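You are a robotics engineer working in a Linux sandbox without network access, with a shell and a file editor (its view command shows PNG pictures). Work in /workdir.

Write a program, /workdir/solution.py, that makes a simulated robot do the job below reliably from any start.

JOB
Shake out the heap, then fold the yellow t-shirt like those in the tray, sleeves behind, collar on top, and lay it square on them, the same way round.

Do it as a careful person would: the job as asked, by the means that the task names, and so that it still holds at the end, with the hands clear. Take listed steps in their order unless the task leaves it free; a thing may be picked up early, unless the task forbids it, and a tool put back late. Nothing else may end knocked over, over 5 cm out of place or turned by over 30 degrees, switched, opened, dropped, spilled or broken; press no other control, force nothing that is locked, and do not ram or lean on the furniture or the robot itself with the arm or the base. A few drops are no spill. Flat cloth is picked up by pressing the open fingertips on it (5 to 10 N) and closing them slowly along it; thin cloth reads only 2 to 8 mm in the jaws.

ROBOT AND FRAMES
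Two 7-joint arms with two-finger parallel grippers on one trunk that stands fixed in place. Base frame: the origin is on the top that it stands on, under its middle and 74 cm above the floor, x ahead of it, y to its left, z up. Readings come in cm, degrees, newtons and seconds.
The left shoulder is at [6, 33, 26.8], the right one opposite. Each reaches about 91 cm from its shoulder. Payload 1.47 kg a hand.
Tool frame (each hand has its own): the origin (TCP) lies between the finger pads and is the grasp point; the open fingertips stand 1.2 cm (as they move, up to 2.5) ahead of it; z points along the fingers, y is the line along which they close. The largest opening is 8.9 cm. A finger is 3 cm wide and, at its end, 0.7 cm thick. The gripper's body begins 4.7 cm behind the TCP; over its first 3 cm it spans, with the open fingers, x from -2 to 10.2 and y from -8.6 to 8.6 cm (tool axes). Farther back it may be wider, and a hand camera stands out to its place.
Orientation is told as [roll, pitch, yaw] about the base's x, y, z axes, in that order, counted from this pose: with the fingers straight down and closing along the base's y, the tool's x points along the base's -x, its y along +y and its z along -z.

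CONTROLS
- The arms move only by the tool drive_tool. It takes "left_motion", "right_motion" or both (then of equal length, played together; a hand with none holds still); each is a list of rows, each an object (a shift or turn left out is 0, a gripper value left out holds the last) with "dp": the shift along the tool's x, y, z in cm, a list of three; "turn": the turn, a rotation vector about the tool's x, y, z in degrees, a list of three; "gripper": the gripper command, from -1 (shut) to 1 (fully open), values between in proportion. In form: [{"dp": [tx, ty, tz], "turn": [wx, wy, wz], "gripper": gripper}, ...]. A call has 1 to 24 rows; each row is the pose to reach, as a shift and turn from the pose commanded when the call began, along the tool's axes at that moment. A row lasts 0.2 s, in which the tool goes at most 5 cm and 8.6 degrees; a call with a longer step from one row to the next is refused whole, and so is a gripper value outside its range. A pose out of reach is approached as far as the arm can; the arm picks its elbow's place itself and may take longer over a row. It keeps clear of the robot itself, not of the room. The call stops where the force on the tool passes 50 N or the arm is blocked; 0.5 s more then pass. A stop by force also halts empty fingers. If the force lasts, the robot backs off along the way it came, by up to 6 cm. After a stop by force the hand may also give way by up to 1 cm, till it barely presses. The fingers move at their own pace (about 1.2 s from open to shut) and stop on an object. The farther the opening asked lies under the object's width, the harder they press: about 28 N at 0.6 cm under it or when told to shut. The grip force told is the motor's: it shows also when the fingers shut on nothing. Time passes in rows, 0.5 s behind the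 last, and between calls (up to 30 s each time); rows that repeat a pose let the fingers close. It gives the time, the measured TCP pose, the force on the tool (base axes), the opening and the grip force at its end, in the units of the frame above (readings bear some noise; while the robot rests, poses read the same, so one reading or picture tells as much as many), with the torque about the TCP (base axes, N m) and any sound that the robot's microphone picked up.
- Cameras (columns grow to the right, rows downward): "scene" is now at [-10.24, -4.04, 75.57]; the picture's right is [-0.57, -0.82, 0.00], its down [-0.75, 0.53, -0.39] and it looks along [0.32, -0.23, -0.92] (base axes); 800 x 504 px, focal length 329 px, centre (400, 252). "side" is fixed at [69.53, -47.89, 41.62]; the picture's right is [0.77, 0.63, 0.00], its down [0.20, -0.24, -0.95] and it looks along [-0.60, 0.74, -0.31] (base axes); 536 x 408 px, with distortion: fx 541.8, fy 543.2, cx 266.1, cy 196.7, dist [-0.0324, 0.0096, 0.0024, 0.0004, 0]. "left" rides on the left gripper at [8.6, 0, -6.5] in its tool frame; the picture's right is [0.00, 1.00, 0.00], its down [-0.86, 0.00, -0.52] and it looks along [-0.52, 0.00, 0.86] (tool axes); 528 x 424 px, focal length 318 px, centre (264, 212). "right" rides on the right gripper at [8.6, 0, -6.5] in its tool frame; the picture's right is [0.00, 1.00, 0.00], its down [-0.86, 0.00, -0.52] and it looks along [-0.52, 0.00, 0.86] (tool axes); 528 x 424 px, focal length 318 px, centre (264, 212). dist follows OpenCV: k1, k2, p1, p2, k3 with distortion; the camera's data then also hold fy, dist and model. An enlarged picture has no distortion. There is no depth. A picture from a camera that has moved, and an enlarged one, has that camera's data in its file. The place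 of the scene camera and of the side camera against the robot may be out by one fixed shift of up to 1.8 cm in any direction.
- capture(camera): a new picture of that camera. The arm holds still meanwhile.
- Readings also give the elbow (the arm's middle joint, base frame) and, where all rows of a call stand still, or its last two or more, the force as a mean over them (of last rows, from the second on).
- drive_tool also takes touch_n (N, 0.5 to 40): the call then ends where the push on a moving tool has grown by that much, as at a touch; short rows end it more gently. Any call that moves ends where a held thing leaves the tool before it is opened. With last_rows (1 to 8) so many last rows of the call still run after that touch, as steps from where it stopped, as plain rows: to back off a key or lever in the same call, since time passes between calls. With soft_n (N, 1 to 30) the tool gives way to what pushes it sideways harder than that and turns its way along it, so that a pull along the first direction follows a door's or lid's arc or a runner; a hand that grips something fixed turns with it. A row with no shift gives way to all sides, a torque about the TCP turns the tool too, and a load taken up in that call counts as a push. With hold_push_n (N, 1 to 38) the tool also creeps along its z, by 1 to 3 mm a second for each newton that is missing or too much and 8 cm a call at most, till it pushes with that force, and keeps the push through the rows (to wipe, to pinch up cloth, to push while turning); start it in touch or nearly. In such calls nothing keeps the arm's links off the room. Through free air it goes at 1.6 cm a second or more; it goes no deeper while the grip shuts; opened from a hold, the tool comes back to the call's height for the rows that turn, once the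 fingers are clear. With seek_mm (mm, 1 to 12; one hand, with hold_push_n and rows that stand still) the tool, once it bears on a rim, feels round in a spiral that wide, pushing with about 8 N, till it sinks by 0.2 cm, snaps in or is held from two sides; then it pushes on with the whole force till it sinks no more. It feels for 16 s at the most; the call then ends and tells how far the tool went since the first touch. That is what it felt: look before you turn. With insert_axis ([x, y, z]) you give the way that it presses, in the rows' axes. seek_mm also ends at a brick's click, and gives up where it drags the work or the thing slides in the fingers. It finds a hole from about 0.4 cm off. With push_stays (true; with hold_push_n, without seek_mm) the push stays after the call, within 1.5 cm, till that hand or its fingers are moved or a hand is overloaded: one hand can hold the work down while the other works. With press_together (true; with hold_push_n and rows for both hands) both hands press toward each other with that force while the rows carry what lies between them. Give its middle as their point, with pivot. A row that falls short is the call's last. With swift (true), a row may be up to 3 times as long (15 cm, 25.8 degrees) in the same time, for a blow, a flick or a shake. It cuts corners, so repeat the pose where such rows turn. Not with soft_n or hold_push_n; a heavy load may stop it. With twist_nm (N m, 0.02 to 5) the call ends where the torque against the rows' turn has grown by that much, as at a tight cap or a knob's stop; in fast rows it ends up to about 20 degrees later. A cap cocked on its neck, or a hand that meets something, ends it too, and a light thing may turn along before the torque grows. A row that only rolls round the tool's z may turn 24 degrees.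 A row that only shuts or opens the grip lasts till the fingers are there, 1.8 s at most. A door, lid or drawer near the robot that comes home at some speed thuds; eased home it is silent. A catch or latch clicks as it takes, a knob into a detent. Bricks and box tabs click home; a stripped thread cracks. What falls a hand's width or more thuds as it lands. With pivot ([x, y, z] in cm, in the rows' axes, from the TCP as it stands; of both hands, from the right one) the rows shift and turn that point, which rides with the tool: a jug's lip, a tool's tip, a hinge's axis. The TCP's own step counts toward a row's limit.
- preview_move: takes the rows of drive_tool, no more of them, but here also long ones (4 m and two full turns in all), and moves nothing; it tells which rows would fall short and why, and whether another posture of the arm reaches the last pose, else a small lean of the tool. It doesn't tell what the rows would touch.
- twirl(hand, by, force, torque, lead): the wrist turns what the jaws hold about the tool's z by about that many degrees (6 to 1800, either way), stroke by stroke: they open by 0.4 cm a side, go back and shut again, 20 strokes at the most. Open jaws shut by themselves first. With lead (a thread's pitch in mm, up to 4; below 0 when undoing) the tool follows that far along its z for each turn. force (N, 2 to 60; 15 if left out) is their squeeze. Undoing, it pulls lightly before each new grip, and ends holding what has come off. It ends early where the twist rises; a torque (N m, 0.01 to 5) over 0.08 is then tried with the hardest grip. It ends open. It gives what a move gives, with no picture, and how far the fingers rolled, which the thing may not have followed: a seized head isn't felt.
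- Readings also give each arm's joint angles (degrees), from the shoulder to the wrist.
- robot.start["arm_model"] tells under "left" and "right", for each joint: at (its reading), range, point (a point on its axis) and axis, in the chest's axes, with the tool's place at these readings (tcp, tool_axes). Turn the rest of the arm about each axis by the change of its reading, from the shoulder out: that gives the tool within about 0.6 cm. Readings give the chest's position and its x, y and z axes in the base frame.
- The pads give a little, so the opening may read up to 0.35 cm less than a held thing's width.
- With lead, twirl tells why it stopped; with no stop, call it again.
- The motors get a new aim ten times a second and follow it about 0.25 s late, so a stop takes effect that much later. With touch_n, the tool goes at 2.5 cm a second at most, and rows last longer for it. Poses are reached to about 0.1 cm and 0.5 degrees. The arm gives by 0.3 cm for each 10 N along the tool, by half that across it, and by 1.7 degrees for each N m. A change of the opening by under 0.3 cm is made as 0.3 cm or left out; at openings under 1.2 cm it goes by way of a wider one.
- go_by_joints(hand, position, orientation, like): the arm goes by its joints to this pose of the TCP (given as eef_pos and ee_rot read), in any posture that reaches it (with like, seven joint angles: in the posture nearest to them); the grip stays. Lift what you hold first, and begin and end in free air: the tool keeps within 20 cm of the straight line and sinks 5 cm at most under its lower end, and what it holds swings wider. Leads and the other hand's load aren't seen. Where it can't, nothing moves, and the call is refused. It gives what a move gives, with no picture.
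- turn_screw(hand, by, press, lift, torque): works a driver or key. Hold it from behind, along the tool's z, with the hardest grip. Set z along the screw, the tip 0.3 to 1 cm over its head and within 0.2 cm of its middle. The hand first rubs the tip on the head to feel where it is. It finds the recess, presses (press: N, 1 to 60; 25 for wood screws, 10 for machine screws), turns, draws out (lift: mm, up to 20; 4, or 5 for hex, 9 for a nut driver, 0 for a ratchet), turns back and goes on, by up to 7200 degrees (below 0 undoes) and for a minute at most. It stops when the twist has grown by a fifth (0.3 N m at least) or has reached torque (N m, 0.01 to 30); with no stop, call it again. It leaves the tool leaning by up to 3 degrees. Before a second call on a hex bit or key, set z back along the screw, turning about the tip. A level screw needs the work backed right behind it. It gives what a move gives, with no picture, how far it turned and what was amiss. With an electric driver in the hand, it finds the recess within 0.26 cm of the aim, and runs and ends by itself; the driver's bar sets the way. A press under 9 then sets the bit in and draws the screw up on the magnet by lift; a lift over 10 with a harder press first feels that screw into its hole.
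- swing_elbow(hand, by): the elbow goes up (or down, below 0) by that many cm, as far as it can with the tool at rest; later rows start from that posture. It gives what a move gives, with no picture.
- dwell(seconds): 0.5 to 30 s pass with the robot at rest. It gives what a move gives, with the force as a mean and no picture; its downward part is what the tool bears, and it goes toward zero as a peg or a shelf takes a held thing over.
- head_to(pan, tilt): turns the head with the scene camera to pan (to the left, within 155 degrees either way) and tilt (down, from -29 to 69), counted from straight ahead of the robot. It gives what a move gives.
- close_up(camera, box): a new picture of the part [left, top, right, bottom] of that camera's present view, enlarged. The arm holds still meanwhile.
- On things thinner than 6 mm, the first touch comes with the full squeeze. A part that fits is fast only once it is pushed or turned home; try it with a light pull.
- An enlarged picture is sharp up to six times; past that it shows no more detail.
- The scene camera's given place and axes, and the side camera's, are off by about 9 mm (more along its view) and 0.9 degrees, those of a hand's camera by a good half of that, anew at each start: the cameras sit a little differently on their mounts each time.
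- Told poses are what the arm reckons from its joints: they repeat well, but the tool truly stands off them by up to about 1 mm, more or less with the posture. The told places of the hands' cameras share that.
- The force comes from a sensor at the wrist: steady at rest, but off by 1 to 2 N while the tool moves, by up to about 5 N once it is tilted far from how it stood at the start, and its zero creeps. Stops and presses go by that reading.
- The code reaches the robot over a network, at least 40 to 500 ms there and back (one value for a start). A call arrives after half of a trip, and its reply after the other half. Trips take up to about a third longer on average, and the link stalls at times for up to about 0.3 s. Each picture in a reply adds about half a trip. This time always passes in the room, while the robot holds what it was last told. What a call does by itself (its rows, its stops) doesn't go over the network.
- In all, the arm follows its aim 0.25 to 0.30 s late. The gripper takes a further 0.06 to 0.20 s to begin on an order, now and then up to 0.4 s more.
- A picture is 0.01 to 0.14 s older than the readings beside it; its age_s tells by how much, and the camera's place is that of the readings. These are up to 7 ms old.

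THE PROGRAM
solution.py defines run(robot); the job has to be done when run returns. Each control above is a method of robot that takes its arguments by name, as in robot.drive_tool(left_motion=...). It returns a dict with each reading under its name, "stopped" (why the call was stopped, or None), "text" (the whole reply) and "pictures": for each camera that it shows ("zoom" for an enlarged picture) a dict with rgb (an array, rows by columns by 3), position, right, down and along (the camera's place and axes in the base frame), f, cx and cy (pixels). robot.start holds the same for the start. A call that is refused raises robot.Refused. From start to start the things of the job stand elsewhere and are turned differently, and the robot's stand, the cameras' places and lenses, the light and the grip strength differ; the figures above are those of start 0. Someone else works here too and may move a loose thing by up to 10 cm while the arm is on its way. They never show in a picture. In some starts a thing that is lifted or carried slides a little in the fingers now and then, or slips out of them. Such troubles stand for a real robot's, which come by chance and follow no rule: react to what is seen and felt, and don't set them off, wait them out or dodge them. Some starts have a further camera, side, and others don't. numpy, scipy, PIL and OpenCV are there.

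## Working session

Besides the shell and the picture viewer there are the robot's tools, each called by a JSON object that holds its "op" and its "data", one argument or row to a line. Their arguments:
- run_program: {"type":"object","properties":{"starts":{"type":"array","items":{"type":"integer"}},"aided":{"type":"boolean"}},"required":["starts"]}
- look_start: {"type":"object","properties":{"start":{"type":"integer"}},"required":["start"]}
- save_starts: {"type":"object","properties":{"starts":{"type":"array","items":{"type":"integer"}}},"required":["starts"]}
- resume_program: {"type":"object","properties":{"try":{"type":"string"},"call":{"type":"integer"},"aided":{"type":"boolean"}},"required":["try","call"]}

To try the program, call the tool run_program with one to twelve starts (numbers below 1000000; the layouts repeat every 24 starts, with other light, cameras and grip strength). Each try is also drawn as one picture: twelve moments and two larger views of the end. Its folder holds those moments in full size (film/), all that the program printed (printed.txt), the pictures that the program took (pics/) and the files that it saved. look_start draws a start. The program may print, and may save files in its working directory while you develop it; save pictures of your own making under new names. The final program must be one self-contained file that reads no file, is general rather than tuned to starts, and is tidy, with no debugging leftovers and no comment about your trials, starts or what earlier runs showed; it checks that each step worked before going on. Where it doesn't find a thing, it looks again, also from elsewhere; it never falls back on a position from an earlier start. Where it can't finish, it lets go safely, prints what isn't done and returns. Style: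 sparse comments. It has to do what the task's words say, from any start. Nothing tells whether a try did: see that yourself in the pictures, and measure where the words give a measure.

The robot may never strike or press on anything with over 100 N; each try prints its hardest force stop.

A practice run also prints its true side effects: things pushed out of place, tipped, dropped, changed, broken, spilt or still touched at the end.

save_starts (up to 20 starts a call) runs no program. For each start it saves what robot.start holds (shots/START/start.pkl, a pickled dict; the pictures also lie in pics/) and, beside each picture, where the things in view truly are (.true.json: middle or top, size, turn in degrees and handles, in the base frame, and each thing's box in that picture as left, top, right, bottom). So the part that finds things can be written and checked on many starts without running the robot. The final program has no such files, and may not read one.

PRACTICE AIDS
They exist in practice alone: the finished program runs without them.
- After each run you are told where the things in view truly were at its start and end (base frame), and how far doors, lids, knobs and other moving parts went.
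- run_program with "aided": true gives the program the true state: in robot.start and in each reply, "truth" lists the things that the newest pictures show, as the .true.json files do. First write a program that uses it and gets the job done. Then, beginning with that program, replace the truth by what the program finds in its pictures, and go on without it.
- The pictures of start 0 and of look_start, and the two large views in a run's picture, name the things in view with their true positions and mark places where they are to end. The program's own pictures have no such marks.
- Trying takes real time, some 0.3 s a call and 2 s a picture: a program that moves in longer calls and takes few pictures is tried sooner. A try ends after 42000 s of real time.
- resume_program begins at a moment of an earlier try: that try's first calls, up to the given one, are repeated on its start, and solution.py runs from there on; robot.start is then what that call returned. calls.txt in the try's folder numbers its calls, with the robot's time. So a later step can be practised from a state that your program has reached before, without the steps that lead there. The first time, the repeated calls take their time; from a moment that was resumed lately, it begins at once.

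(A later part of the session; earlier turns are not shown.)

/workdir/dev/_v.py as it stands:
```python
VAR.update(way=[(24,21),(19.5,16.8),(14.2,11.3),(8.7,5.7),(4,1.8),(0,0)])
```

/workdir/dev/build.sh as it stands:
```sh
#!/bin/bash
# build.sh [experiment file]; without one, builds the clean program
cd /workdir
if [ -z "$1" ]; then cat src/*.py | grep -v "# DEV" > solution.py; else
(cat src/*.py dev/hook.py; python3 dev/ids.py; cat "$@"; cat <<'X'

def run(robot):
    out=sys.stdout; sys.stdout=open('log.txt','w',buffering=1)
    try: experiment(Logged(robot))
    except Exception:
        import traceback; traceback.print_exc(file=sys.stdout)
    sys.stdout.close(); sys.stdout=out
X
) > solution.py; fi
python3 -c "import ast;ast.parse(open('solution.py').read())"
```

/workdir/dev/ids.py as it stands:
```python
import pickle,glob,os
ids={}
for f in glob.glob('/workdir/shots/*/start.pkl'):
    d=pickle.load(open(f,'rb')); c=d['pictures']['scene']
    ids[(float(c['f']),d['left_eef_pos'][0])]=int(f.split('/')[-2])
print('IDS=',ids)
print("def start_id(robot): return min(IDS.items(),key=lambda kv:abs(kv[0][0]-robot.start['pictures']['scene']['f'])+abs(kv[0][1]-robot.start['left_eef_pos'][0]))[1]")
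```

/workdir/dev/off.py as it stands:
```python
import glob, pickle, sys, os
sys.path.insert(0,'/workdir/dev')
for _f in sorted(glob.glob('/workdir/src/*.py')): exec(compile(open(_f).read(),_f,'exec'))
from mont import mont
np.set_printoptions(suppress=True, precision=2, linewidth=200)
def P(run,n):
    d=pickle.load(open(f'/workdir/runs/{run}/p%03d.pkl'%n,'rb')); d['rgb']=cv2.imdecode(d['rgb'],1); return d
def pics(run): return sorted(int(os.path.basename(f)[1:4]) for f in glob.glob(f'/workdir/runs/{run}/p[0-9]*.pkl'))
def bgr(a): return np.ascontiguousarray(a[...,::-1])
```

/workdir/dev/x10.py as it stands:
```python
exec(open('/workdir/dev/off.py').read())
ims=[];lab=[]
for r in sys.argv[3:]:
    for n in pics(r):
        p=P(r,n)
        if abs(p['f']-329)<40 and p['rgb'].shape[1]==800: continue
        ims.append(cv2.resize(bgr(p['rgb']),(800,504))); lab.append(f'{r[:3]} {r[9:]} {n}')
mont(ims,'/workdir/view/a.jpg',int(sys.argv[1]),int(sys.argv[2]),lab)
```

```bash
cd /workdir; cat src/d_job.py
```

```text
AIMS = [(0, 62), (155, 69), (-155, 69), (75, 66), (-75, 66)]
ROUNDS, HEM_HANGS = 4, 3
HALF_FOLD, ROUNDED_EDGES = 39.0, 0.8
HEM_ZONE, SLEEVE_ZONE = (0, 8), (24, 44)
HEM_CORNER, WAIST = 3.5, 12.5


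def aims_at(xy):
    """The head's aims, the likeliest for this place first."""
    return sorted(AIMS[:3], key=lambda aim: abs(wrap(aim[0] - bearing(xy)))) + AIMS[3:]


class Job:
    """Each stage looks at the shirt, then either finds its goal reached or makes one move toward it."""

    def __init__(self, robot):
        self.arms = Arms(robot)
        self.head, self.hands = Head(self.arms), Handler(self.arms)
        self.behind, self.sighted = False, set()
        self.table = self.ground = self.spreading = self.folding = self.shirt = None
        self.hem_hangs, self.missed, self.watchful = 0, [], True
        globals()["FIX"] = lambda: (self.head.correction, self.head.gains)  # DEV

    def face(self, behind, hands=HANDS):
        """Takes the hands to the front or the back, where the camera is first matched to the fingertips."""
        self.arms.park(behind, hands)
        if behind in self.sighted:
            return
        self.sighted.add(behind)
        for x, y in ((-30, 15), (-50, 9)) if behind else ((34, 26), (52, 9)):
            goals = {hand: pose((x, y * SIDE[hand]), 14, azimuth(hand, (x, y * SIDE[hand])), (0, 35 * SIDE[hand]))
                     for hand in hands}
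            self.arms.follow(self.arms.route({hand: swing(hand, self.arms.tip(hand), goal, 3)
                                              for hand, goal in goals.items()}).stages[0], 6.0)
            self.head.look(*aims_at((x, y))[0])
            for hand in hands:
                self.head.sight_fingertips(hand)
        print("calib", np.round(self.head.correction, 3).tolist(), len(self.head.sightings), np.abs(self.head.misses(self.head.correction)).max())  # DEV
        self.arms.park(behind, hands)

    def find_pile(self, near):
        for aim in aims_at(near):
            rough = find_pile(self.head.look(*aim))
            if rough and self.head.shows(rough.outline.points):
                pile = find_pile(self.head.zoom(lifted(rough.outline.points, PILE_EDGE), 6))
                if pile:
                    pile.size += ROUNDED_EDGES
                    print("pile", pile.frame.origin, pile.frame.angle, pile.size)  # DEV
                    return pile
        raise GiveUp("the pile in the tray was not found")

    def survey(self):
        self.arms.park(False)
        self.head.look()
        self.head.balance_white()
        front = self.head.wide
        near = self.find_pile((1, 0)).frame.origin
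        self.behind = bool(near[0] < 5)
        self.face(self.behind)
        self.table = Table(self.head.view(front), self.head.look(*AIMS[1]) if self.behind else None)
        self.plan(near)
        return True

    def plan(self, near):
        self.table.pile = self.find_pile(near)
        self.ground = Ground(self.table, self.behind)
        self.spreading, self.folding = self.ground.folding_places()
        print("table", self.table.front, self.table.back, self.table.left, self.table.right, "place", self.folding.origin, self.folding.angle)  # DEV

    def follow_tray(self):
        """Plans anew round the tray; if it stands where it stood, its colour is no guide in this light."""
        before = self.table.pile.frame.origin
        self.arms.park(self.behind)
        with contextlib.suppress(GiveUp):
            self.plan(before)
        self.watchful = length(self.table.pile.frame.origin - before) > 1

    def see(self, z=0.6, near=None):
        for aim in aims_at(self.spreading.origin if near is None else near):
            rough = find_shirt(self.head.look(*aim), self.table, z)
            if rough and self.head.shows(rough.points):
                view = self.head.zoom(lifted(rough.points, z), 4)
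                print("SEE")  # DEV
                return Sight(view, find_shirt(view, self.table, z) or rough)
        raise GiveUp("the yellow shirt was not found on the table")

    def take(self, sight, *moves, margin=-4):
        def confirm():
            view = self.head.look(*self.head.aim)
            if self.watchful and self.table.pile_has_moved(view):
                raise TrayMoved("the tray has been moved")
            if sight.has_moved(view, self.table):
                self.missed.clear()
                raise Setback("the shirt has been moved")
        free = [move for move in moves if all(map(self.table.admits, move.grips.values()))]
        return self.hands.take(free, margin, confirm)

    def best_cuff(self, sight, hand, scores):
        """The best of the outline's scores among the points that suit the hand, and the grip there."""
        points = sight.outline.points
        fingers = points + np.multiply.outer((-2.5, 2.5), sight.outline.outward(1.5))
        open_ground = (self.table.clear(fingers).min(0) > 2) & (self.table.inside(points) > 1)
        radius = length(points - SHOULDER[hand][:2])
        in_reach = np.interp(radius, (16, 23, 69, 80), (0.01, 1, 1, 0.01))
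        scores = (scores + 1e-4) * open_ground * in_reach
        for by, point in self.missed:
            scores *= np.interp(length(points - point), (4, 6), (0.4, 1)) if by == hand else 1
        if not open_ground.any():
            raise Spoilt("no edge of the shirt lies free")
        print("cuff", hand, scores.max(), sight.edge(scores.argmax()))  # DEV
        return scores.max(), Grip(*sight.edge(scores.argmax()))

    def first_cuff(self, sight, hand, hem):
        """If the hem tells the sleeves apart, each hand takes the one with which the shirt ends face down."""
        chances = sight.sure_cuffs()
        if hem:
            u, v = hem.local(sight.outline.points).T
            own = (u * self.ground.sides[hand] * (-1 if sight.face_up() else 1) > 16.5) & (v > 20)
            chances = np.where(own, 0.6 + chances / 3 + sight.cuffs() / 10, chances / 2)
        return self.best_cuff(sight, hand, chances)

    def draw_out(self, sight, hem):
        """Lifts the shirt and lays it out on the working side; gives the hand that holds it and if that has a cuff."""
        lead, other = self.ground.sides
        hand = other if self.first_cuff(sight, other, hem)[0] > 1.3 * self.first_cuff(sight, lead, hem)[0] else lead
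        if (sight.outline.centre[0] < -3) != self.behind:
            self.face(not self.behind, [hand])
            sight = self.see(near=sight.outline.centre)
        chance, grip = self.first_cuff(sight, hand, hem)
        self.missed.append((hand, grip.point))
        lift, lay = self.take(sight, dragging(hand, grip, self.ground.dragging_line(hand)))
        self.hands.carry(lift, 7.0)
        self.missed.clear()
        self.hands.carry(lay, 5.0)
        return hand, chance > 0.55

    def stretch_and_shake(self):
        """Shakes the shirt out between both hands and lays it down."""
        def hanger(limit=99.0, slack=0.0):
            points = {hand: self.arms.tip(hand)[XY] for hand in self.ground.sides}
            width = min(length(np.subtract(*points.values())) - slack, limit)
            return Hanger(points, width, 30, self.spreading.moved(35))

        loose = hanger(limit=39)
        self.hands.carry(*self.hands.ways(loose.lift(-17)), 6.0)
        self.hands.carry(*self.hands.ways(hanger().ways([(loose.goal.moved(-17), loose.height, 54)])), touch_n=3.5)
        taut = hanger(slack=2.5)
        print("span", taut.width + 2.5)  # DEV
        shake, lay = self.hands.ways(taut.shake(-17), taut.lay(-1))
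        self.hands.carry(shake, 13.0)
        self.hands.carry(lay, 5.0)

    def far_cuff(self, sight, held):
        """Scores for a trailing shirt: its other cuff is at the far end, on the side of the print."""
        points, chest = sight.outline.points, sight.chest_print()
        far = length(points - held)
        weights = np.interp(far.max() - far, (2.5, 7, 20), (1, 0.15, 0.01))
        if len(chest) > 1:
            line = Frame(held, bearing(sight.outline.centre - held))
            side = np.clip(line.local(chest.mean(0))[0] / 3, -1, 1)
            weights *= np.interp(side * line.local(points)[:, 0], (-5, -1), (0.2, 1))
        return (sight.cuffs() + 0.01) * weights

    def hang_by_cuffs(self, sight, hem):
        """Ends with the hem in view. If some other part was taken instead, a cuff comes to lie free."""
        first, has_cuff = self.draw_out(sight, hem)
        second = OTHER[first]
        wipes = {hand: 5 * side * self.spreading.u for hand, side in self.ground.sides.items()}
        if not has_cuff:
            self.missed += [(hand, self.arms.tip(first)[XY]) for hand in HANDS]
            return self.hands.release({first: wipes[first]}, 3.2)
        sight = self.see()
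        _, grip = self.best_cuff(sight, second, self.far_cuff(sight, self.arms.tip(first)[XY]))
        for _ in range(2):
            self.take(sight, Move({second: grip}))
            self.stretch_and_shake()
            held = [self.arms.tip(hand)[XY] for hand in (first, second)]
            self.hands.release({second: wipes[second]}, 3.2)
            self.arms.park(self.behind, [second])
            sight = self.see()
            distances = [length(sight.outline.points - point) for point in held]
            score, grip = self.best_cuff(sight, second, sight.cuffs() * (distances[0] > 25) * (distances[1] > 12))
            if sight.hem() or score < 0.55:
                break
        self.hands.release({first: wipes[first]}, 3.2)

    def hang_by_hem(self, sight, hem, ends):
        """Shakes the shirt out by its hem and lays it face down."""
        def corner(end, side):
            choices = [Grip(sight.edge_near(end - inset * side * hem.u)[0], -hem.v) for inset in (2.4, 4, 6)]
            return max(choices, key=self.table.admits)

        grips = [corner(end, side) for end, side in zip(ends, (-1, 1))]
        held = dict(zip(self.ground.sides, grips[::-1] if sight.face_up() else grips))
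        points = {hand: grip.point for hand, grip in held.items()}
        hanger = Hanger(points, length(np.subtract(*points.values())) + 0.6, 42, self.spreading.moved(1.5))
        if abs(wrap(hanger.frame.angle - self.ground.angle)) > 110:
            raise OutOfReach("the hands would have to cross")
        lift, shake, lay = self.take(sight, Move(held, hanger.lift(20), hanger.shake(20), hanger.lay(1)))
        self.shirt, self.hem_hangs = None, self.hem_hangs + 1
        self.hands.carry(lift, 6.0)
        self.hands.carry(shake, 13.0)
        self.hands.carry(lay)
        self.hands.release({hand: -2.5 * self.spreading.v for hand in HANDS})
        self.shirt = self.spreading

    def lies_flat(self, sight):
        frame = sight.fit(self.shirt, BODY)
        misfit, shoulders = sight.misfit(frame, BODY), [sight.extent(frame, side, 34, 40) for side in (-1, 1)]
        print("flat", frame.origin, frame.angle, misfit.mean(), misfit.max(), shoulders, sight.face_up())  # DEV
        if misfit.mean() < 1.5:
            self.shirt = frame
        return (misfit.mean() < 0.6 and misfit.max() < 3 and min(shoulders) > 15.8 and not sight.face_up()
                and length(frame.place(BODY) - self.spreading.place(BODY)).max() < 7)

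    def shake_out(self):
        sight = self.see()
        if self.hem_hangs and self.shirt and self.lies_flat(sight):
            return True
        hem = sight.hem(self.shirt)
        print("hem", hem and hem[1].tolist(), sight.face_up())  # DEV
        if hem and self.hem_hangs < HEM_HANGS:
            with contextlib.suppress(OutOfReach):
                return self.hang_by_hem(sight, *hem)
        self.shirt, self.hem_hangs = None, 0
        return self.hang_by_cuffs(sight, hem and hem[0])

    def crease(self):
        return self.table.pile.size[0] / 2 - 0.1

    def follow_shirt(self, sight):
        """Refits the shirt's frame to those of its edges that are not folded in."""
        model = [BODY[np.abs(BODY[:, 0]) < self.crease() - 1]]
        model += [BODY[side * BODY[:, 0] > 15] for side in (-1, 1)
                  if min(sight.extent(self.shirt, side, low, low + 7) for low in (0, 15)) > 14]
        self.shirt = sight.fit(self.shirt, np.vstack(model), 3.0)
        misfit = sight.misfit(self.shirt, model[0])
        print("fit", self.shirt.origin, self.shirt.angle, misfit.mean(), misfit.max(), np.array([[sight.extent(self.shirt, s, *b) for b in ((0, 5), (10, 20), (24, 32), (32, 44))] for s in (-1, 1)]).round(1).tolist())  # DEV
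        if misfit.mean() > 1.0:
            raise Spoilt("the shirt has lost its shape")

    def seam_grip(self, sight, side, v):
        """The grip on the side seam at this height, if it still lies out there."""
        u = sight.extent(self.shirt, side, v - 1, v + 1)
        return Grip(self.shirt.place((side * u, v)), side * self.shirt.u, 1.9) if u > self.crease() + 4 else None

    def sleeve_grip(self, sight, side):
        """The grip on the sleeve, if it still lies out; a seam that is folded in has drawn it toward the hem."""
        u, v = sight.outermost(self.shirt, side, *SLEEVE_ZONE)
        if u < self.crease() + 3:
            return None
        if u > 16.4:
            v = np.clip(v - 2, 31 if self.seam_grip(sight, side, WAIST) else 27.5, 33.5)
        edge, normal = sight.edge_near(self.shirt.place((side * u, v)))
        return Grip(edge, normal + 0.5 * side * self.shirt.u, 1.6)

    def fold_side(self, sight, side, sleeve):
        """Folds with both hands if they reach, else with the nearer one: first the seam, next time the sleeve."""
        def arcs(shirt, points, raised=0.7):
            ways = {}
            for hand, point in points.items():
                u, v = shirt.local(point) * (side, 1)
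                droop, slack, rise = (35, 1.2, 1.5) if len(points) == 1 else (46, 0.9, 0)
                if v > SLEEVE_ZONE[0]:
                    (u, v), overlap, height = sleeve_laid_out((u, v), droop), -slack, 2.5
                else:
                    v, overlap, height = v + rise, 1.6, 1.9
                end = shirt.place((side * (2 * self.crease() - overlap - raised / 10 - u), v))
                ways[hand] = fold_arc(point, end, height, raised)
            return ways

        def move(held):
            if not draw:
                return Move(held, arcs(shirt, {hand: grip.point for hand, grip in held.items()}))
            ways = {hand: drawing(grip.point, draw * side * shirt.u + along * shirt.v) for hand, grip in held.items()}
            ends = {hand: way[-1][XY] for hand, way in ways.items()}
            return Move(held, ways, arcs(shirt.moved(0, side * draw), ends, DRAW_HEIGHT))

        shirt, corner, stages = self.shirt, self.seam_grip(sight, side, HEM_CORNER), None
        draw, along = shirt.local(self.folding.origin) * (side, 1)
        draw, along = min(draw, DRAW + 2) * (draw > 4), np.clip(along + 1.5, -2, 2)
        if corner:
            with contextlib.suppress(OutOfReach):
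                stages = self.take(sight, *(move({hand: sleeve, OTHER[hand]: corner}) for hand in HANDS),
                                   margin=-2 if draw else 1.5)
        if not stages:
            draw, grip = 0, self.seam_grip(sight, side, WAIST) or sleeve
            stages = self.take(sight, *(move({hand: grip}) for hand in HANDS))
        print("side", side, list(stages[0]), draw, shirt.local(self.arms.tip(list(stages[0])[0])[XY]), shirt.local(at_tips(list(stages[-1].values())[0][-1])[XY]))  # DEV
        self.shirt = shirt.moved(0, side * draw)
        self.hands.carry(stages[0])
        if draw:
            trailing_edges = shirt.local(sight.outline.points[::4])
            trailing_edges = trailing_edges[np.abs(side * trailing_edges[:, 0] + 6) < 11]
            seen = self.see().fit(self.shirt, trailing_edges, 3.0)
            if length(seen.place(BODY) - self.shirt.place(BODY)).max() < 7:
                self.shirt = seen
            print("drawn", shirt.local(seen.origin), seen.angle - shirt.angle, seen is self.shirt)  # DEV
            points = {hand: self.arms.tip(hand)[XY] for hand in HANDS}
            self.hands.carry(*self.hands.ways(arcs(self.shirt, points, DRAW_HEIGHT)))
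        self.hands.release({hand: -3.5 * side * shirt.u for hand in stages[0]})

    def fold_corner(self, sight, side):
        """Folds in a corner of the hem that did not follow the sleeve."""
        shirt = self.shirt
        u, v = sight.outermost(shirt, side, *HEM_ZONE)
        grip = Grip(*sight.edge_near(shirt.place((side * u, v + 2.5))), 1.9)
        grip.opening += 1
        arc = fold_arc(grip.point, shirt.place((side * (2 * self.crease() - 16), 3.2)), 1.9,
                       turn=wrap(bearing(side * shirt.u) - bearing(grip.normal)))
        ways, = self.take(sight, *(Move({hand: grip}, {hand: arc}) for hand in HANDS))
        print("corner", side, u, v, list(ways))  # DEV
        self.hands.carry(ways)
        self.hands.release({hand: -3.5 * side * shirt.u for hand in ways})

    def fold_sides(self):
        sight = self.see()
        self.follow_shirt(sight)
        first = int(np.sign(self.spreading.local(self.folding.origin)[0]))
        for side in (first, -first):
            sleeve = self.sleeve_grip(sight, side)
            if sleeve:
                return self.fold_side(sight, side, sleeve)
            corner, flank = (sight.extent(self.shirt, side, *zone) - self.crease() for zone in (HEM_ZONE, (8, 11)))
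            if corner > np.clip(flank + 0.8, -0.5, 1.2):
                return self.fold_corner(sight, side)
        return True

    def fold_in_half(self):
        sight = self.see(1.2)
        if Packet(sight.outline, self.shirt.angle).is_like(self.table.pile):
            return True
        self.follow_shirt(sight)
        shirt, grips = self.shirt, {}
        for hand, side in self.ground.sides.items():
            edge = sight.extent(shirt, side, 1, 6)
            u = side * np.clip(6.2, edge - 2.6, edge - 1.5)
            hem = -sight.extent(Frame(shirt.origin, shirt.angle - 90), 1, u - 0.7, u + 0.7)
            grips[hand] = Grip(shirt.place((u, np.clip(hem - 0.2, -1, 4))), -shirt.v, 2.6, 8)
        shoulders = [side * sight.extent(shirt, side, 30, 42) for side in (-1, 1)]
        apart = length(np.subtract(*(grip.point for grip in grips.values())))
        apart = np.clip(np.ptp(shoulders) - 5.2, apart - 1.5, apart)
        goal = shirt.moved(2.6 + HALF_FOLD, np.mean(shoulders))
        arcs = {hand: fold_arc(grips[hand].point, goal.place((side * apart / 2, 0)), 3)
                for hand, side in self.ground.sides.items()}
        self.hands.carry(*self.take(sight, Move(grips, arcs)))
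        self.hands.release({hand: 2.5 * shirt.v for hand in grips})

    def stack(self):
        """Takes the packet at its fold and lays it over onto the pile, which brings the collar on top."""
        pile = self.table.pile = self.find_pile(self.table.pile.frame.origin)
        sight = self.see(1.2)
        packet = Packet(sight.outline, self.shirt.angle)
        if not packet.is_like(pile):
            raise Spoilt("the folded shirt has come apart")
        fold = packet.frame.moved(-packet.size[1] / 2)
        grips = {hand: Grip(fold.place((side * (sight.extent(fold, side, 1, 6) - 2.4), 0)), -fold.v, 4, 8, 0.9)
                 for hand, side in self.ground.sides.items()}
        points = {hand: grip.point for hand, grip in grips.items()}
        goal = Frame(pile.frame.place((0, 4.65 - pile.size[1] / 2)), pile.frame.angle + 180)
        hanger = Hanger(points, length(np.subtract(*points.values())), 20.5, goal)
        peel, lay = self.take(sight, Move(grips, hanger.peel(-hanger.drop), hanger.lay(-1, PILE_TOP + 2.1)))
        lay = {hand: [unwound(at, pile.frame.v) for at in way] for hand, way in lay.items()}
        print("stack end", [w[-1] for w in lay.values()])  # DEV
        if min(self.arms.width(hand) for hand in HANDS) < 0.5:
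            self.hands.release({hand: -2 * fold.v for hand in HANDS}, 3.2)
            raise Setback("not all layers are in the fingers")
        try:
            self.hands.carry(peel)
            self.hands.carry(lay, 2.5)
            self.hands.release({hand: 3 * goal.v for hand in grips})
        except Setback as setback:
            print(f"Letting go early: {setback}.")
            self.let_go()
        return True

    def pat_down(self):
        pile = self.table.pile
        self.arms.park(self.behind)
        for place in ((0, 1), (-4.5, -8), (4.5, -8)):
            with contextlib.suppress(OutOfReach):
                self.hands.pat(pile.frame.place(place), pile.frame.angle, PILE_TOP)
        self.arms.park(self.behind)
        return True

    def inspect(self):
        pile = self.table.pile
        laid = self.see(PILE_TOP + 2, pile.frame.origin).on_pile(pile)
        local = pile.frame.local(laid.outline.points)
        edges = np.array([-local.min(0), local.max(0)]) - pile.size / 2
        print("edges", edges.ravel(), laid.frame.angle - pile.frame.angle, laid.size, laid.fill)  # DEV
        skew = abs(wrap(laid.frame.angle - pile.frame.angle))
        print("collar", laid.collar_offset())  # DEV
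        if np.abs(edges).max() > TOLERANCE or laid.collar_offset() > 2.5 or skew > 9 or not laid.is_like(pile):
            raise Spoilt("the shirt does not lie square on the pile")
        return True

    def clear_pile(self):
        """Takes the shirt back to the table if it lies on the pile, pinching it well away from the tray's rim."""
        pile = self.table.pile
        outline = self.see(PILE_TOP + 2, pile.frame.origin).outline
        spots = pile.frame.place(grid((-4, 5), (-6, 7), 2.0).reshape(-1, 2))
        depths = -outline.outside(spots)
        if depths.max() < 1.5:
            return True
        grip = Grip(spots[depths.argmax()] + 2 * pile.frame.v, pile.frame.v, 3.5, 0, PILE_TOP + 1.5)
        lift, lay = self.hands.take([dragging(hand, grip, self.ground.dragging_line(hand)) for hand in HANDS], -4)
        self.hands.carry(lift, 7.0)
        self.hands.carry(lay, 5.0)
        self.hands.release({hand: (0, 0) for hand in lay}, 3.2)

    def let_go(self):
        """Lays down whatever hangs from the hands, then opens and lifts them."""
        hanging = [hand for hand in self.ground.sides if self.hands.holds(hand) and self.arms.tip(hand)[Z] > 10][:1] \
            if self.ground else []
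        for hand in sorted(HANDS, key=lambda hand: hand in hanging):
            with contextlib.suppress(Setback):
                if hand in hanging:
                    tip, line = self.arms.tip(hand), self.ground.dragging_line(hand)
                    turn = azimuth(hand, line.place((0, DIAGONAL / 2))) - tip[HEADING]
                    self.arms.park(self.behind, [OTHER[hand]])
                    for ways in self.hands.ways(*trailing(hand, pose(tip, tip[Z], 0), line, turn)):
                        self.arms.follow(ways, 6.0)
            with contextlib.suppress(Setback):
                if self.hands.holds(hand) or self.arms.tip(hand)[Z] < 10:
                    self.hands.release({hand: (0, 0)})

    def complete(self, stage, moves):
        for _ in range(moves + 1):
            print("STAGE", stage.__name__)  # DEV
            try:
                if stage():
                    return
            except Setback as setback:
                print(f"Trying again: {setback}.")
                self.let_go()
                if isinstance(setback, TrayMoved):
                    self.follow_tray()
            self.arms.park(self.behind)
            checkpoint(self, stage)  # DEV
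        raise Spoilt("a step failed again and again")

    def work(self):
        self.complete(self.survey, 2)
        stages = [(self.clear_pile, 3), (self.shake_out, 18), (self.fold_sides, 7), (self.fold_in_half, 3),
                  (self.stack, 3), (self.pat_down, 1), (self.inspect, 0)]
        for first in [1] + [0] * (ROUNDS - 1):
            try:
                for stage, moves in stages[first:]:
                    if skip(stage): continue  # DEV
                    self.complete(stage, moves)
                return
            except Spoilt as spoilt:
                print(f"Starting over: {spoilt}.")
                restart(self)  # DEV
                self.hem_hangs = 0
        raise GiveUp("the shirt would not fold neatly")


def run(robot):
    job = Job(robot)
    try:
        job.work()
        print("The shirt is folded and lies on the pile.")
    except (GiveUp, Spoilt, robot.Refused) as reason:
        job.let_go()
        job.arms.park(job.behind)
        print(f"The shirt is not neatly folded on the pile: {reason}.")
```

```bash
cd /workdir; cat src/c_moves.py
```

```text
class Grip:
    """A pinch at the cloth's edge: one finger stays on the cloth, the other sweeps the edge in."""

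    def __init__(self, edge, normal, depth=2.1, lean=4.0, z=0.7):
        self.normal, self.lean, self.z = unit(normal), lean, z
        self.point = np.asarray(edge) - depth * self.normal
        self.opening = depth + 2.2

    def headings(self, hand):
        middle = azimuth(hand, self.point)
        turns = wrap(bearing(self.normal) + np.array([90, -90]) - middle)
        return middle + turns[np.abs(turns) < 168]

    def descent(self, heading):
        xy = self.point + self.normal * self.opening / 2
        return [pose(xy, self.z + height, heading, self.lean * self.normal, self.opening) for height in (11, 3.5, 1, 0)]


class Move:
    """Grips, and stages of fingertip poses to follow from them, whose headings count from the grips'."""

    def __init__(self, grips, *stages):
        self.grips, self.stages = grips, stages

    def routes(self, starts):
        def posture(hand, heading):
            start, descent = at_tips(starts[hand]), self.grips[hand].descent(heading)
            onward = [altered(tip, heading=tip[HEADING] + heading) for stage in self.stages for tip in stage[hand]]
            return Posture(hand, [start] + swing(hand, start, descent[0]) + descent[1:] + onward)

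        counts = [6, 1, 2] + [len(next(iter(stage.values()))) for stage in self.stages]
        choices = [[posture(hand, heading) for heading in grip.headings(hand)] for hand, grip in self.grips.items()]
        return [Route(starts, dict(zip(self.grips, postures)), counts) for postures in itertools.product(*choices)]


def fold_arc(start, end, height, raised=0.7, turn=0.0):
    """The way of an edge, held at the height raised, that is folded over from start to end."""
    shares = np.linspace(0, 1, 9)[1:]
    rise = 0.37 * length(end - start) * np.abs(np.sin(np.pi * shares)) ** 0.9 * (1 - 0.3 * shares)
    heights = np.maximum(0.7 + shares * (height - 0.7) + rise, raised + shares * (height - raised))
    return [pose(start + share * (end - start), z, min(2 * share, 1) * turn) for share, z in zip(shares, heights)]


def drawing(start, shift):
    """Draws the cloth along by its edge, which is held higher than the tray's rim."""
    return [pose(start + share * shift, z, 0) for share, z in ((0.15, 2.5), (0.5, DRAW_HEIGHT), (1, DRAW_HEIGHT))]


# Distance from the end and height, as shares of the hanging length, that lay cloth down without a ruck.
LAYING = np.array([(1, 1.02), (0.78, 0.82), (0.52, 0.55), (0.28, 0.28), (0.1, 0.09), (0, 0)])
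SHAKING = np.array([(8, -3), (8, -3), (-4, 1), (-4, 1)] * 2 + [(0, 0)] * 2)
DIAGONAL, DRAG, DRAW, DRAW_HEIGHT = 48, 6, 9, 5


def trailing(hand, start, line, turn):
    """One hand lifts the shirt clear from its start, then lays it out along the line's v."""
    rise = [altered(start, z=z) for z in (max(start[Z], 35), DIAGONAL + 11)]
    lay = [pose(line.place((0, DRAG + along)), 3 + up, turn) for along, up in LAYING * DIAGONAL]
    return ({hand: [start] + rise + swing(hand, rise[-1], altered(lay[0], z=DIAGONAL + 8))},
            {hand: lay + [pose(line.origin, 1.5, turn)]})


def unwound(at, trail):
    """Shifts a pose along the trailing cloth by the length that its lean winds round the fingertips."""
    return altered(at, xy=at[XY] + 1.15 * np.radians(at[LEAN] @ trail) * trail)


def dragging(hand, grip, line):
    """Laying the shirt against the way that the gripped edge faced turns it over."""
    swung = azimuth(hand, line.place((0, DIAGONAL))) - azimuth(hand, grip.point)
    turn = swung + np.clip(wrap(line.angle - bearing(grip.normal) - swung), -100, 100)
    return Move({hand: grip}, *trailing(hand, pose(grip.point - 2 * grip.normal, 14, 0), line, turn))


class Hanger:
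    """Two hands, the first on the side of -u, that hold cloth which hangs down from them by drop."""

    def __init__(self, points, width, drop, goal):
        self.sides = dict(zip(points, (-1, 1)))
        self.width, self.drop, self.goal, self.height = width, drop, goal, drop + 8
        self.spread = length(np.subtract(*points.values()))
        frame = between(*points.values())
        self.frame = Frame(frame.origin, goal.angle + wrap(frame.angle - goal.angle))

    def ways(self, stations):
        """Each station is a frame, a height and the hands' distance."""
        return {hand: [pose(frame.place((side * width / 2, 0)), z, frame.angle - self.frame.angle)
                       for frame, z, width in stations] for hand, side in self.sides.items()}

    def lift(self, along):
        return self.ways([(self.frame.toward(self.goal.moved(along), far), high * self.height,
                           self.spread + far * (self.width - self.spread))
                          for far, high in ((0.08, 0.2), (0.25, 0.5), (0.5, 0.8), (0.75, 0.95), (1, 1))])

    def peel(self, along):
        """Up and over the cloth, then round to the goal."""
        up = [(self.frame.moved(far * self.drop), high * self.height, self.width)
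              for far, high in ((0.05, 0.14), (0.28, 0.38), (0.6, 0.68), (0.7, 1))]
        return self.ways(up + [(up[-1][0].toward(self.goal.moved(along), share), self.height + 1, self.width)
                               for share in (0.25, 0.5, 0.75, 1)])

    def shake(self, along):
        return self.ways([(self.goal.moved(along + far), self.height + up, self.width) for far, up in SHAKING])

    def lay(self, trail, z=1.0):
        """Down to the goal, with the cloth trailing along its v, or against it if trail is -1."""
        return self.ways([(self.goal.moved(trail * far), z + up, self.width) for far, up in LAYING * self.drop])


class Ground:
    """Finds where on the table the shirt has room and the hands can work upright."""

    def __init__(self, table, behind):
        self.table = table
        self.angle = 180 if behind else 0
        self.sides = dict(zip(HANDS[::-1] if behind else HANDS, (-1, 1)))
        self.frame = Frame((0, 0), self.angle)
        points = self.frame.place(grid((-48, 49), (0, 91), 3.0))
        self.leans = {}
        for hand in HANDS:
            tips = np.zeros(points.shape[:2] + (len(LEANS), 7))
            tips[..., XY], tips[..., LEAN] = points[:, :, None], LEANS
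            tips[..., HEADING] = azimuth(hand, points)[..., None]
            room = arm_room(hand, at_tips(tips.reshape(-1, 7), -1))[1].reshape(tips.shape[:-1])
            self.leans[hand] = np.min(length(LEANS) + 6 * np.maximum(3 - room, 0), -1)

    def effort(self, hand, xy):
        cells = (self.frame.local(np.atleast_2d(xy)) + (48, 0)).T / 3
        return (ndimage.map_coordinates(self.leans[hand], cells, order=1, cval=200) / 15) ** 2

    def crowding(self, xy):
        return np.sum(np.maximum([1 - self.table.inside(xy).min(), 1.5 - self.table.clear(xy).min()], 0) ** 2)

    def folding_places(self):
        """The frames where the shirt is spread, hem toward the robot, and where its first fold draws it to."""
        near = -int(np.sign(self.frame.local(self.table.pile.frame.origin)[0]) < 0) or 1
        crossing = next(hand for hand, side in self.sides.items() if side == near)
        spread = np.vstack([BODY[::2], (22, 27), (-22, 27), (22, 36), (-22, 36)])
        drawn = np.c_[near * np.minimum(near * spread[:, 0], 13.5), spread[:, 1]]

        def twist(frame, hand, side):
            """Near its shoulder a hand on the hem has to turn its camera away from the other hand."""
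            point = frame.place((7 * side, 0))
            turn = wrap(frame.angle - azimuth(hand, point)) - 90 * side
            return (max(abs(turn) - 148, 0) / 5) ** 2 * (length(point - SHOULDER[hand][:2]) < 40)

        def cost(frame):
            before = frame.moved(0, -near * DRAW)
            return (self.crowding(before.place(spread)) + self.crowding(frame.place(drawn))
                    + ((frame.angle - self.angle) / 30) ** 2 + (self.frame.local(frame.origin)[0] / 30) ** 2
                    + min(self.effort(crossing, frame.place((-16 * near, 3)))[0], 4)
                    + sum(self.effort(hand, frame.place(np.array([(8, -3), (7, 37)]) * (side, 1))).sum()
                          + self.effort(hand, before.place((side * 13.5, 0)))[0] + twist(frame, hand, side)
                          for hand, side in self.sides.items()))

        origins = self.frame.place(grid((-18, 19), (15, 31), 1.5)).reshape(-1, 2)
        best = min((Frame(origin, self.angle + turn) for origin in origins for turn in range(-24, 25, 6)), key=cost)
        return best.moved(0, -near * DRAW), best

    def dragging_line(self, hand):
        """The frame where this hand ends with the shirt trailing along v, toward the other hand."""
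        footprint = np.vstack([grid((-10, 11), (12, 58), 5.0).reshape(-1, 2), (-4, -2), (4, -2)])

        def cost(line):
            return (self.crowding(line.place(footprint))
                    + self.effort(hand, line.place([(0, 0), (0, DIAGONAL + DRAG)])).sum() / 2
                    + self.effort(OTHER[hand], line.place([(-7, 45), (7, 45)])).sum()
                    + (length(self.frame.local(line.place((0, 24))) - (0, 40)) / 20) ** 2)

        middles = self.frame.place(grid((-18, 19), (30, 60), 3.0)).reshape(-1, 2)
        return min((Frame(middle, self.angle + self.sides[hand] * turn).moved(-24)
                    for middle in middles for turn in range(60, 136, 10)), key=cost)


class Handler:
    """Takes hold of cloth, moves it and lets it go."""

    def __init__(self, arms):
        self.arms = arms
        self.failed = []

    def holds(self, hand):
        return self.arms.opening[hand] < 1 and self.arms.width(hand) > 0.055

    def check(self, hands):
        if not all(self.holds(hand) and self.arms.width(hand) < 2.2 for hand in hands):
            raise Setback("the cloth is not in the fingers")

    def choose(self, moves, margin):
        """The easiest of the moves that the arms can do with the fingers upright enough to pinch."""
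        plans = [(move, route) for move in moves for route in move.routes(self.arms.poses()) if route.margin > margin]
        plans.sort(key=lambda plan: plan[1].cost + 30 * sum(map(plan[1].resembles, self.failed)))
        for move, route in plans[:5]:
            route = self.arms.vetted(route)
            if route and not any(posture.unfit[posture.chain].any() for posture in route.postures.values()):
                print("take margin", route.margin, {h[0]: w[-1] for h, w in route.stages[2].items()})  # DEV
                return move, route
        raise OutOfReach("the cloth is out of reach")

    def take(self, moves, margin, confirm=lambda: None):
        """Pinches the cloth, if confirm finds it still in place, and gives the ways of the move's stages."""
        move, route = self.choose(moves, margin)
        self.failed.append(route)
        self.arms.follow(route.stages[0], 8.0)
        for hand in move.grips:
            self.arms.spare_mast(hand)
        confirm()
        self.arms.follow(route.stages[1], 8.0)
        confirm()
        self.arms.follow(route.stages[2], touch_n=12)
        if any(self.arms.tip(hand)[Z] > grip.z + 1.5 for hand, grip in move.grips.items()):
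            raise Setback("the fingers met something above the cloth")
        closing = {}
        for hand, grip in move.grips.items():
            at = self.arms.at(hand)
            shut = at_tips(altered(at_tips(at), xy=grip.point, opening=0), -1)
            closing[hand] = [at + share * (altered(shut, z=at[Z]) - at) for share in np.r_[0, np.linspace(0, 1, 7)]]
        try:
            self.arms.follow(closing, hold_push_n=6)
        except Setback:
            self.arms.follow({hand: way[-1:] for hand, way in closing.items()})
        self.check(closing)
        self.failed.clear()
        print("widths", [self.arms.width(h) for h in closing])  # DEV
        return route.stages[3:]

    def carry(self, ways, step=4.0, **options):
        self.arms.follow(ways, step, **options)
        self.check(ways)

    def ways(self, *stages):
        """The ways for stages of fingertip poses whose headings count from the present ones."""
        def posture(hand):
            start = self.arms.tip(hand)
            onward = [altered(tip, heading=tip[HEADING] + start[HEADING]) for stage in stages for tip in stage[hand]]
            return Posture(hand, [start] + onward)

        postures = {hand: posture(hand) for hand in stages[0]}
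        route = Route(self.arms.poses(), postures, [len(next(iter(stage.values()))) for stage in stages])
        return (self.arms.vetted(route) or route).stages

    def release(self, wipes, play=1.9):
        """Opens the fingers by the play and strokes the pinched edge out along the given shifts."""
        tips = {}
        for hand, wipe in wipes.items():
            tip, opening = self.arms.tip(hand), self.arms.width(hand) + play
            hooked = max(-tip[LEAN] @ unit(wipe), 0) / 30
            tips[hand] = [pose(tip[XY] + far * np.asarray(wipe), tip[Z] + up + min(up, 1) * hooked, 0, opening=opening)
                          for far, up in ((0, 0.3), (0, 0.6), (0.6 - 0.15 * hooked, 1), (1, 3.3), (1, 11))]
        self.arms.follow(*self.ways(tips))

    def reach(self, tips, hands=HANDS):
        """Takes the hand that follows the fingertip poses best, either way round, to the first; gives the rest."""
        def route(hand, turn):
            way = [altered(tip, heading=tip[HEADING] + turn) for tip in tips]
            posture = Posture(hand, [self.arms.tip(hand)] + swing(hand, self.arms.tip(hand), way[0]) + way[1:])
            return Route(self.arms.poses(), {hand: posture}, [6, len(tips) - 1])

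        routes = [route(hand, turn) for hand in hands for turn in range(-540, 541, 180)
                  if abs(tips[0][HEADING] + turn - azimuth(hand, tips[0])) < 160]
        best = self.arms.vetted(min(routes, key=lambda route: route.cost))
        if best is None or best.margin < 0:
            raise OutOfReach("the cloth is out of reach")
        self.arms.follow(best.stages[0], 7.0)
        return best.stages[1]

    def pat(self, xy, heading, z):
        """Presses the cloth lightly down with the open fingertips."""
        way = self.reach([pose(xy, z + height, heading, opening=5) for height in (12, 5.5, 0.3)])
        (hand, (above, down)), = way.items()
        self.arms.follow({hand: [above]})
        self.arms.follow({hand: [down]}, touch_n=3)
        self.arms.follow({hand: [altered(above, z=above[Z] + 4)]})
```

```bash
cd /workdir; echo 'VAR.update(way=[(24,21),(21,16.5),(16,13.5),(10.7,10.5),(5.7,5.7),(2,1.8),(0,0)])' > dev/_v.py; dev/build.sh dev/e13.py dev/_v.py; ls -d 05*
```

```text
ls: cannot access '05*': No such file or directory
```

{"op": "resume_program", "data": {
  "try": "055_start619",
  "call": 183,
  "aided": true
}}

```text
start 619: the program ran to its end; ended at 291 s after 10 calls; force stops 0; side effects: none; picture: runs/059_start619/film.png
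truly, at the start (base frame, cm): yellow t-shirt middle [19.1, -15.7, 3.2], its own corners (two of the hem, then the upper outer ends) [[19.5, -23.6, 0.1], [18.6, -16.4, 0.1], [28.9, -10.8, 0.1], [11.4, -21.2, 0.1]], the middle of its top edge [21.3, -7.3, 0.5], 20% lying open
truly, at the end (base frame, cm): yellow t-shirt middle [-22.6, -16.7, 6.0], its own corners (two of the hem, then the upper outer ends) [[-31.4, -10.6, 5.3], [-21.5, -6.0, 5.3], [-19.6, -10.9, 5.7], [-24.0, -12.4, 5.1]], the middle of its top edge [-26.0, -6.4, 4.8], 28% lying open; folded green t-shirt middle [-22.9, -16.7, 3.6], turned 19.0 degrees; folded blue t-shirt middle [-23.4, -16.9, 1.5], turned 17.0 degrees; clothes tray middle [-23.1, -17.1, 1.3], turned -72.0 degrees
```

{"op": "resume_program", "data": {
  "try": "053_start622",
  "call": 170,
  "aided": true
}}

```text
start 622: the program ran to its end; ended at 250 s after 10 calls; force stops 0; side effects: none; picture: runs/060_start622/film.png
truly, at the start (base frame, cm): yellow t-shirt middle [59.1, -20.7, 3.2], its own corners (two of the hem, then the upper outer ends) [[59.5, -28.6, 0.1], [58.6, -21.4, 0.1], [68.9, -15.8, 0.1], [51.4, -26.2, 0.1]], the middle of its top edge [61.3, -12.3, 0.5], 20% lying open; folded green t-shirt middle [31.4, -22.1, 3.6], turned 14.0 degrees; folded blue t-shirt middle [30.5, -22.2, 1.5], turned 11.0 degrees; clothes tray middle [31.2, -22.4, 1.3], turned -78.0 degrees
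truly, at the end (base frame, cm): yellow t-shirt middle [30.6, -23.0, 6.2], its own corners (two of the hem, then the upper outer ends) [[23.9, -14.6, 5.2], [32.0, -14.4, 5.5], [27.1, -19.9, 6.2], [23.3, -19.8, 6.5]], the middle of its top edge [28.5, -11.7, 4.8], 27% lying open; folded green t-shirt middle [31.4, -22.1, 3.6], turned 14.0 degrees; folded blue t-shirt middle [30.5, -22.2, 1.5], turned 11.0 degrees; clothes tray middle [31.2, -22.4, 1.3], turned -78.0 degrees
```

```bash
cd /workdir; python3 dev/x10.py 2 700 057_start580 059_start619 060_start622; ls runs | tail -20
```

```text
054_start609
054_start610
054_start611
055_start612
055_start613
055_start614
055_start615
055_start616
055_start617
055_start618
055_start619
055_start620
055_start621
055_start623
055_start670
056_start580
057_start580
058_start580
059_start619
060_start622
```

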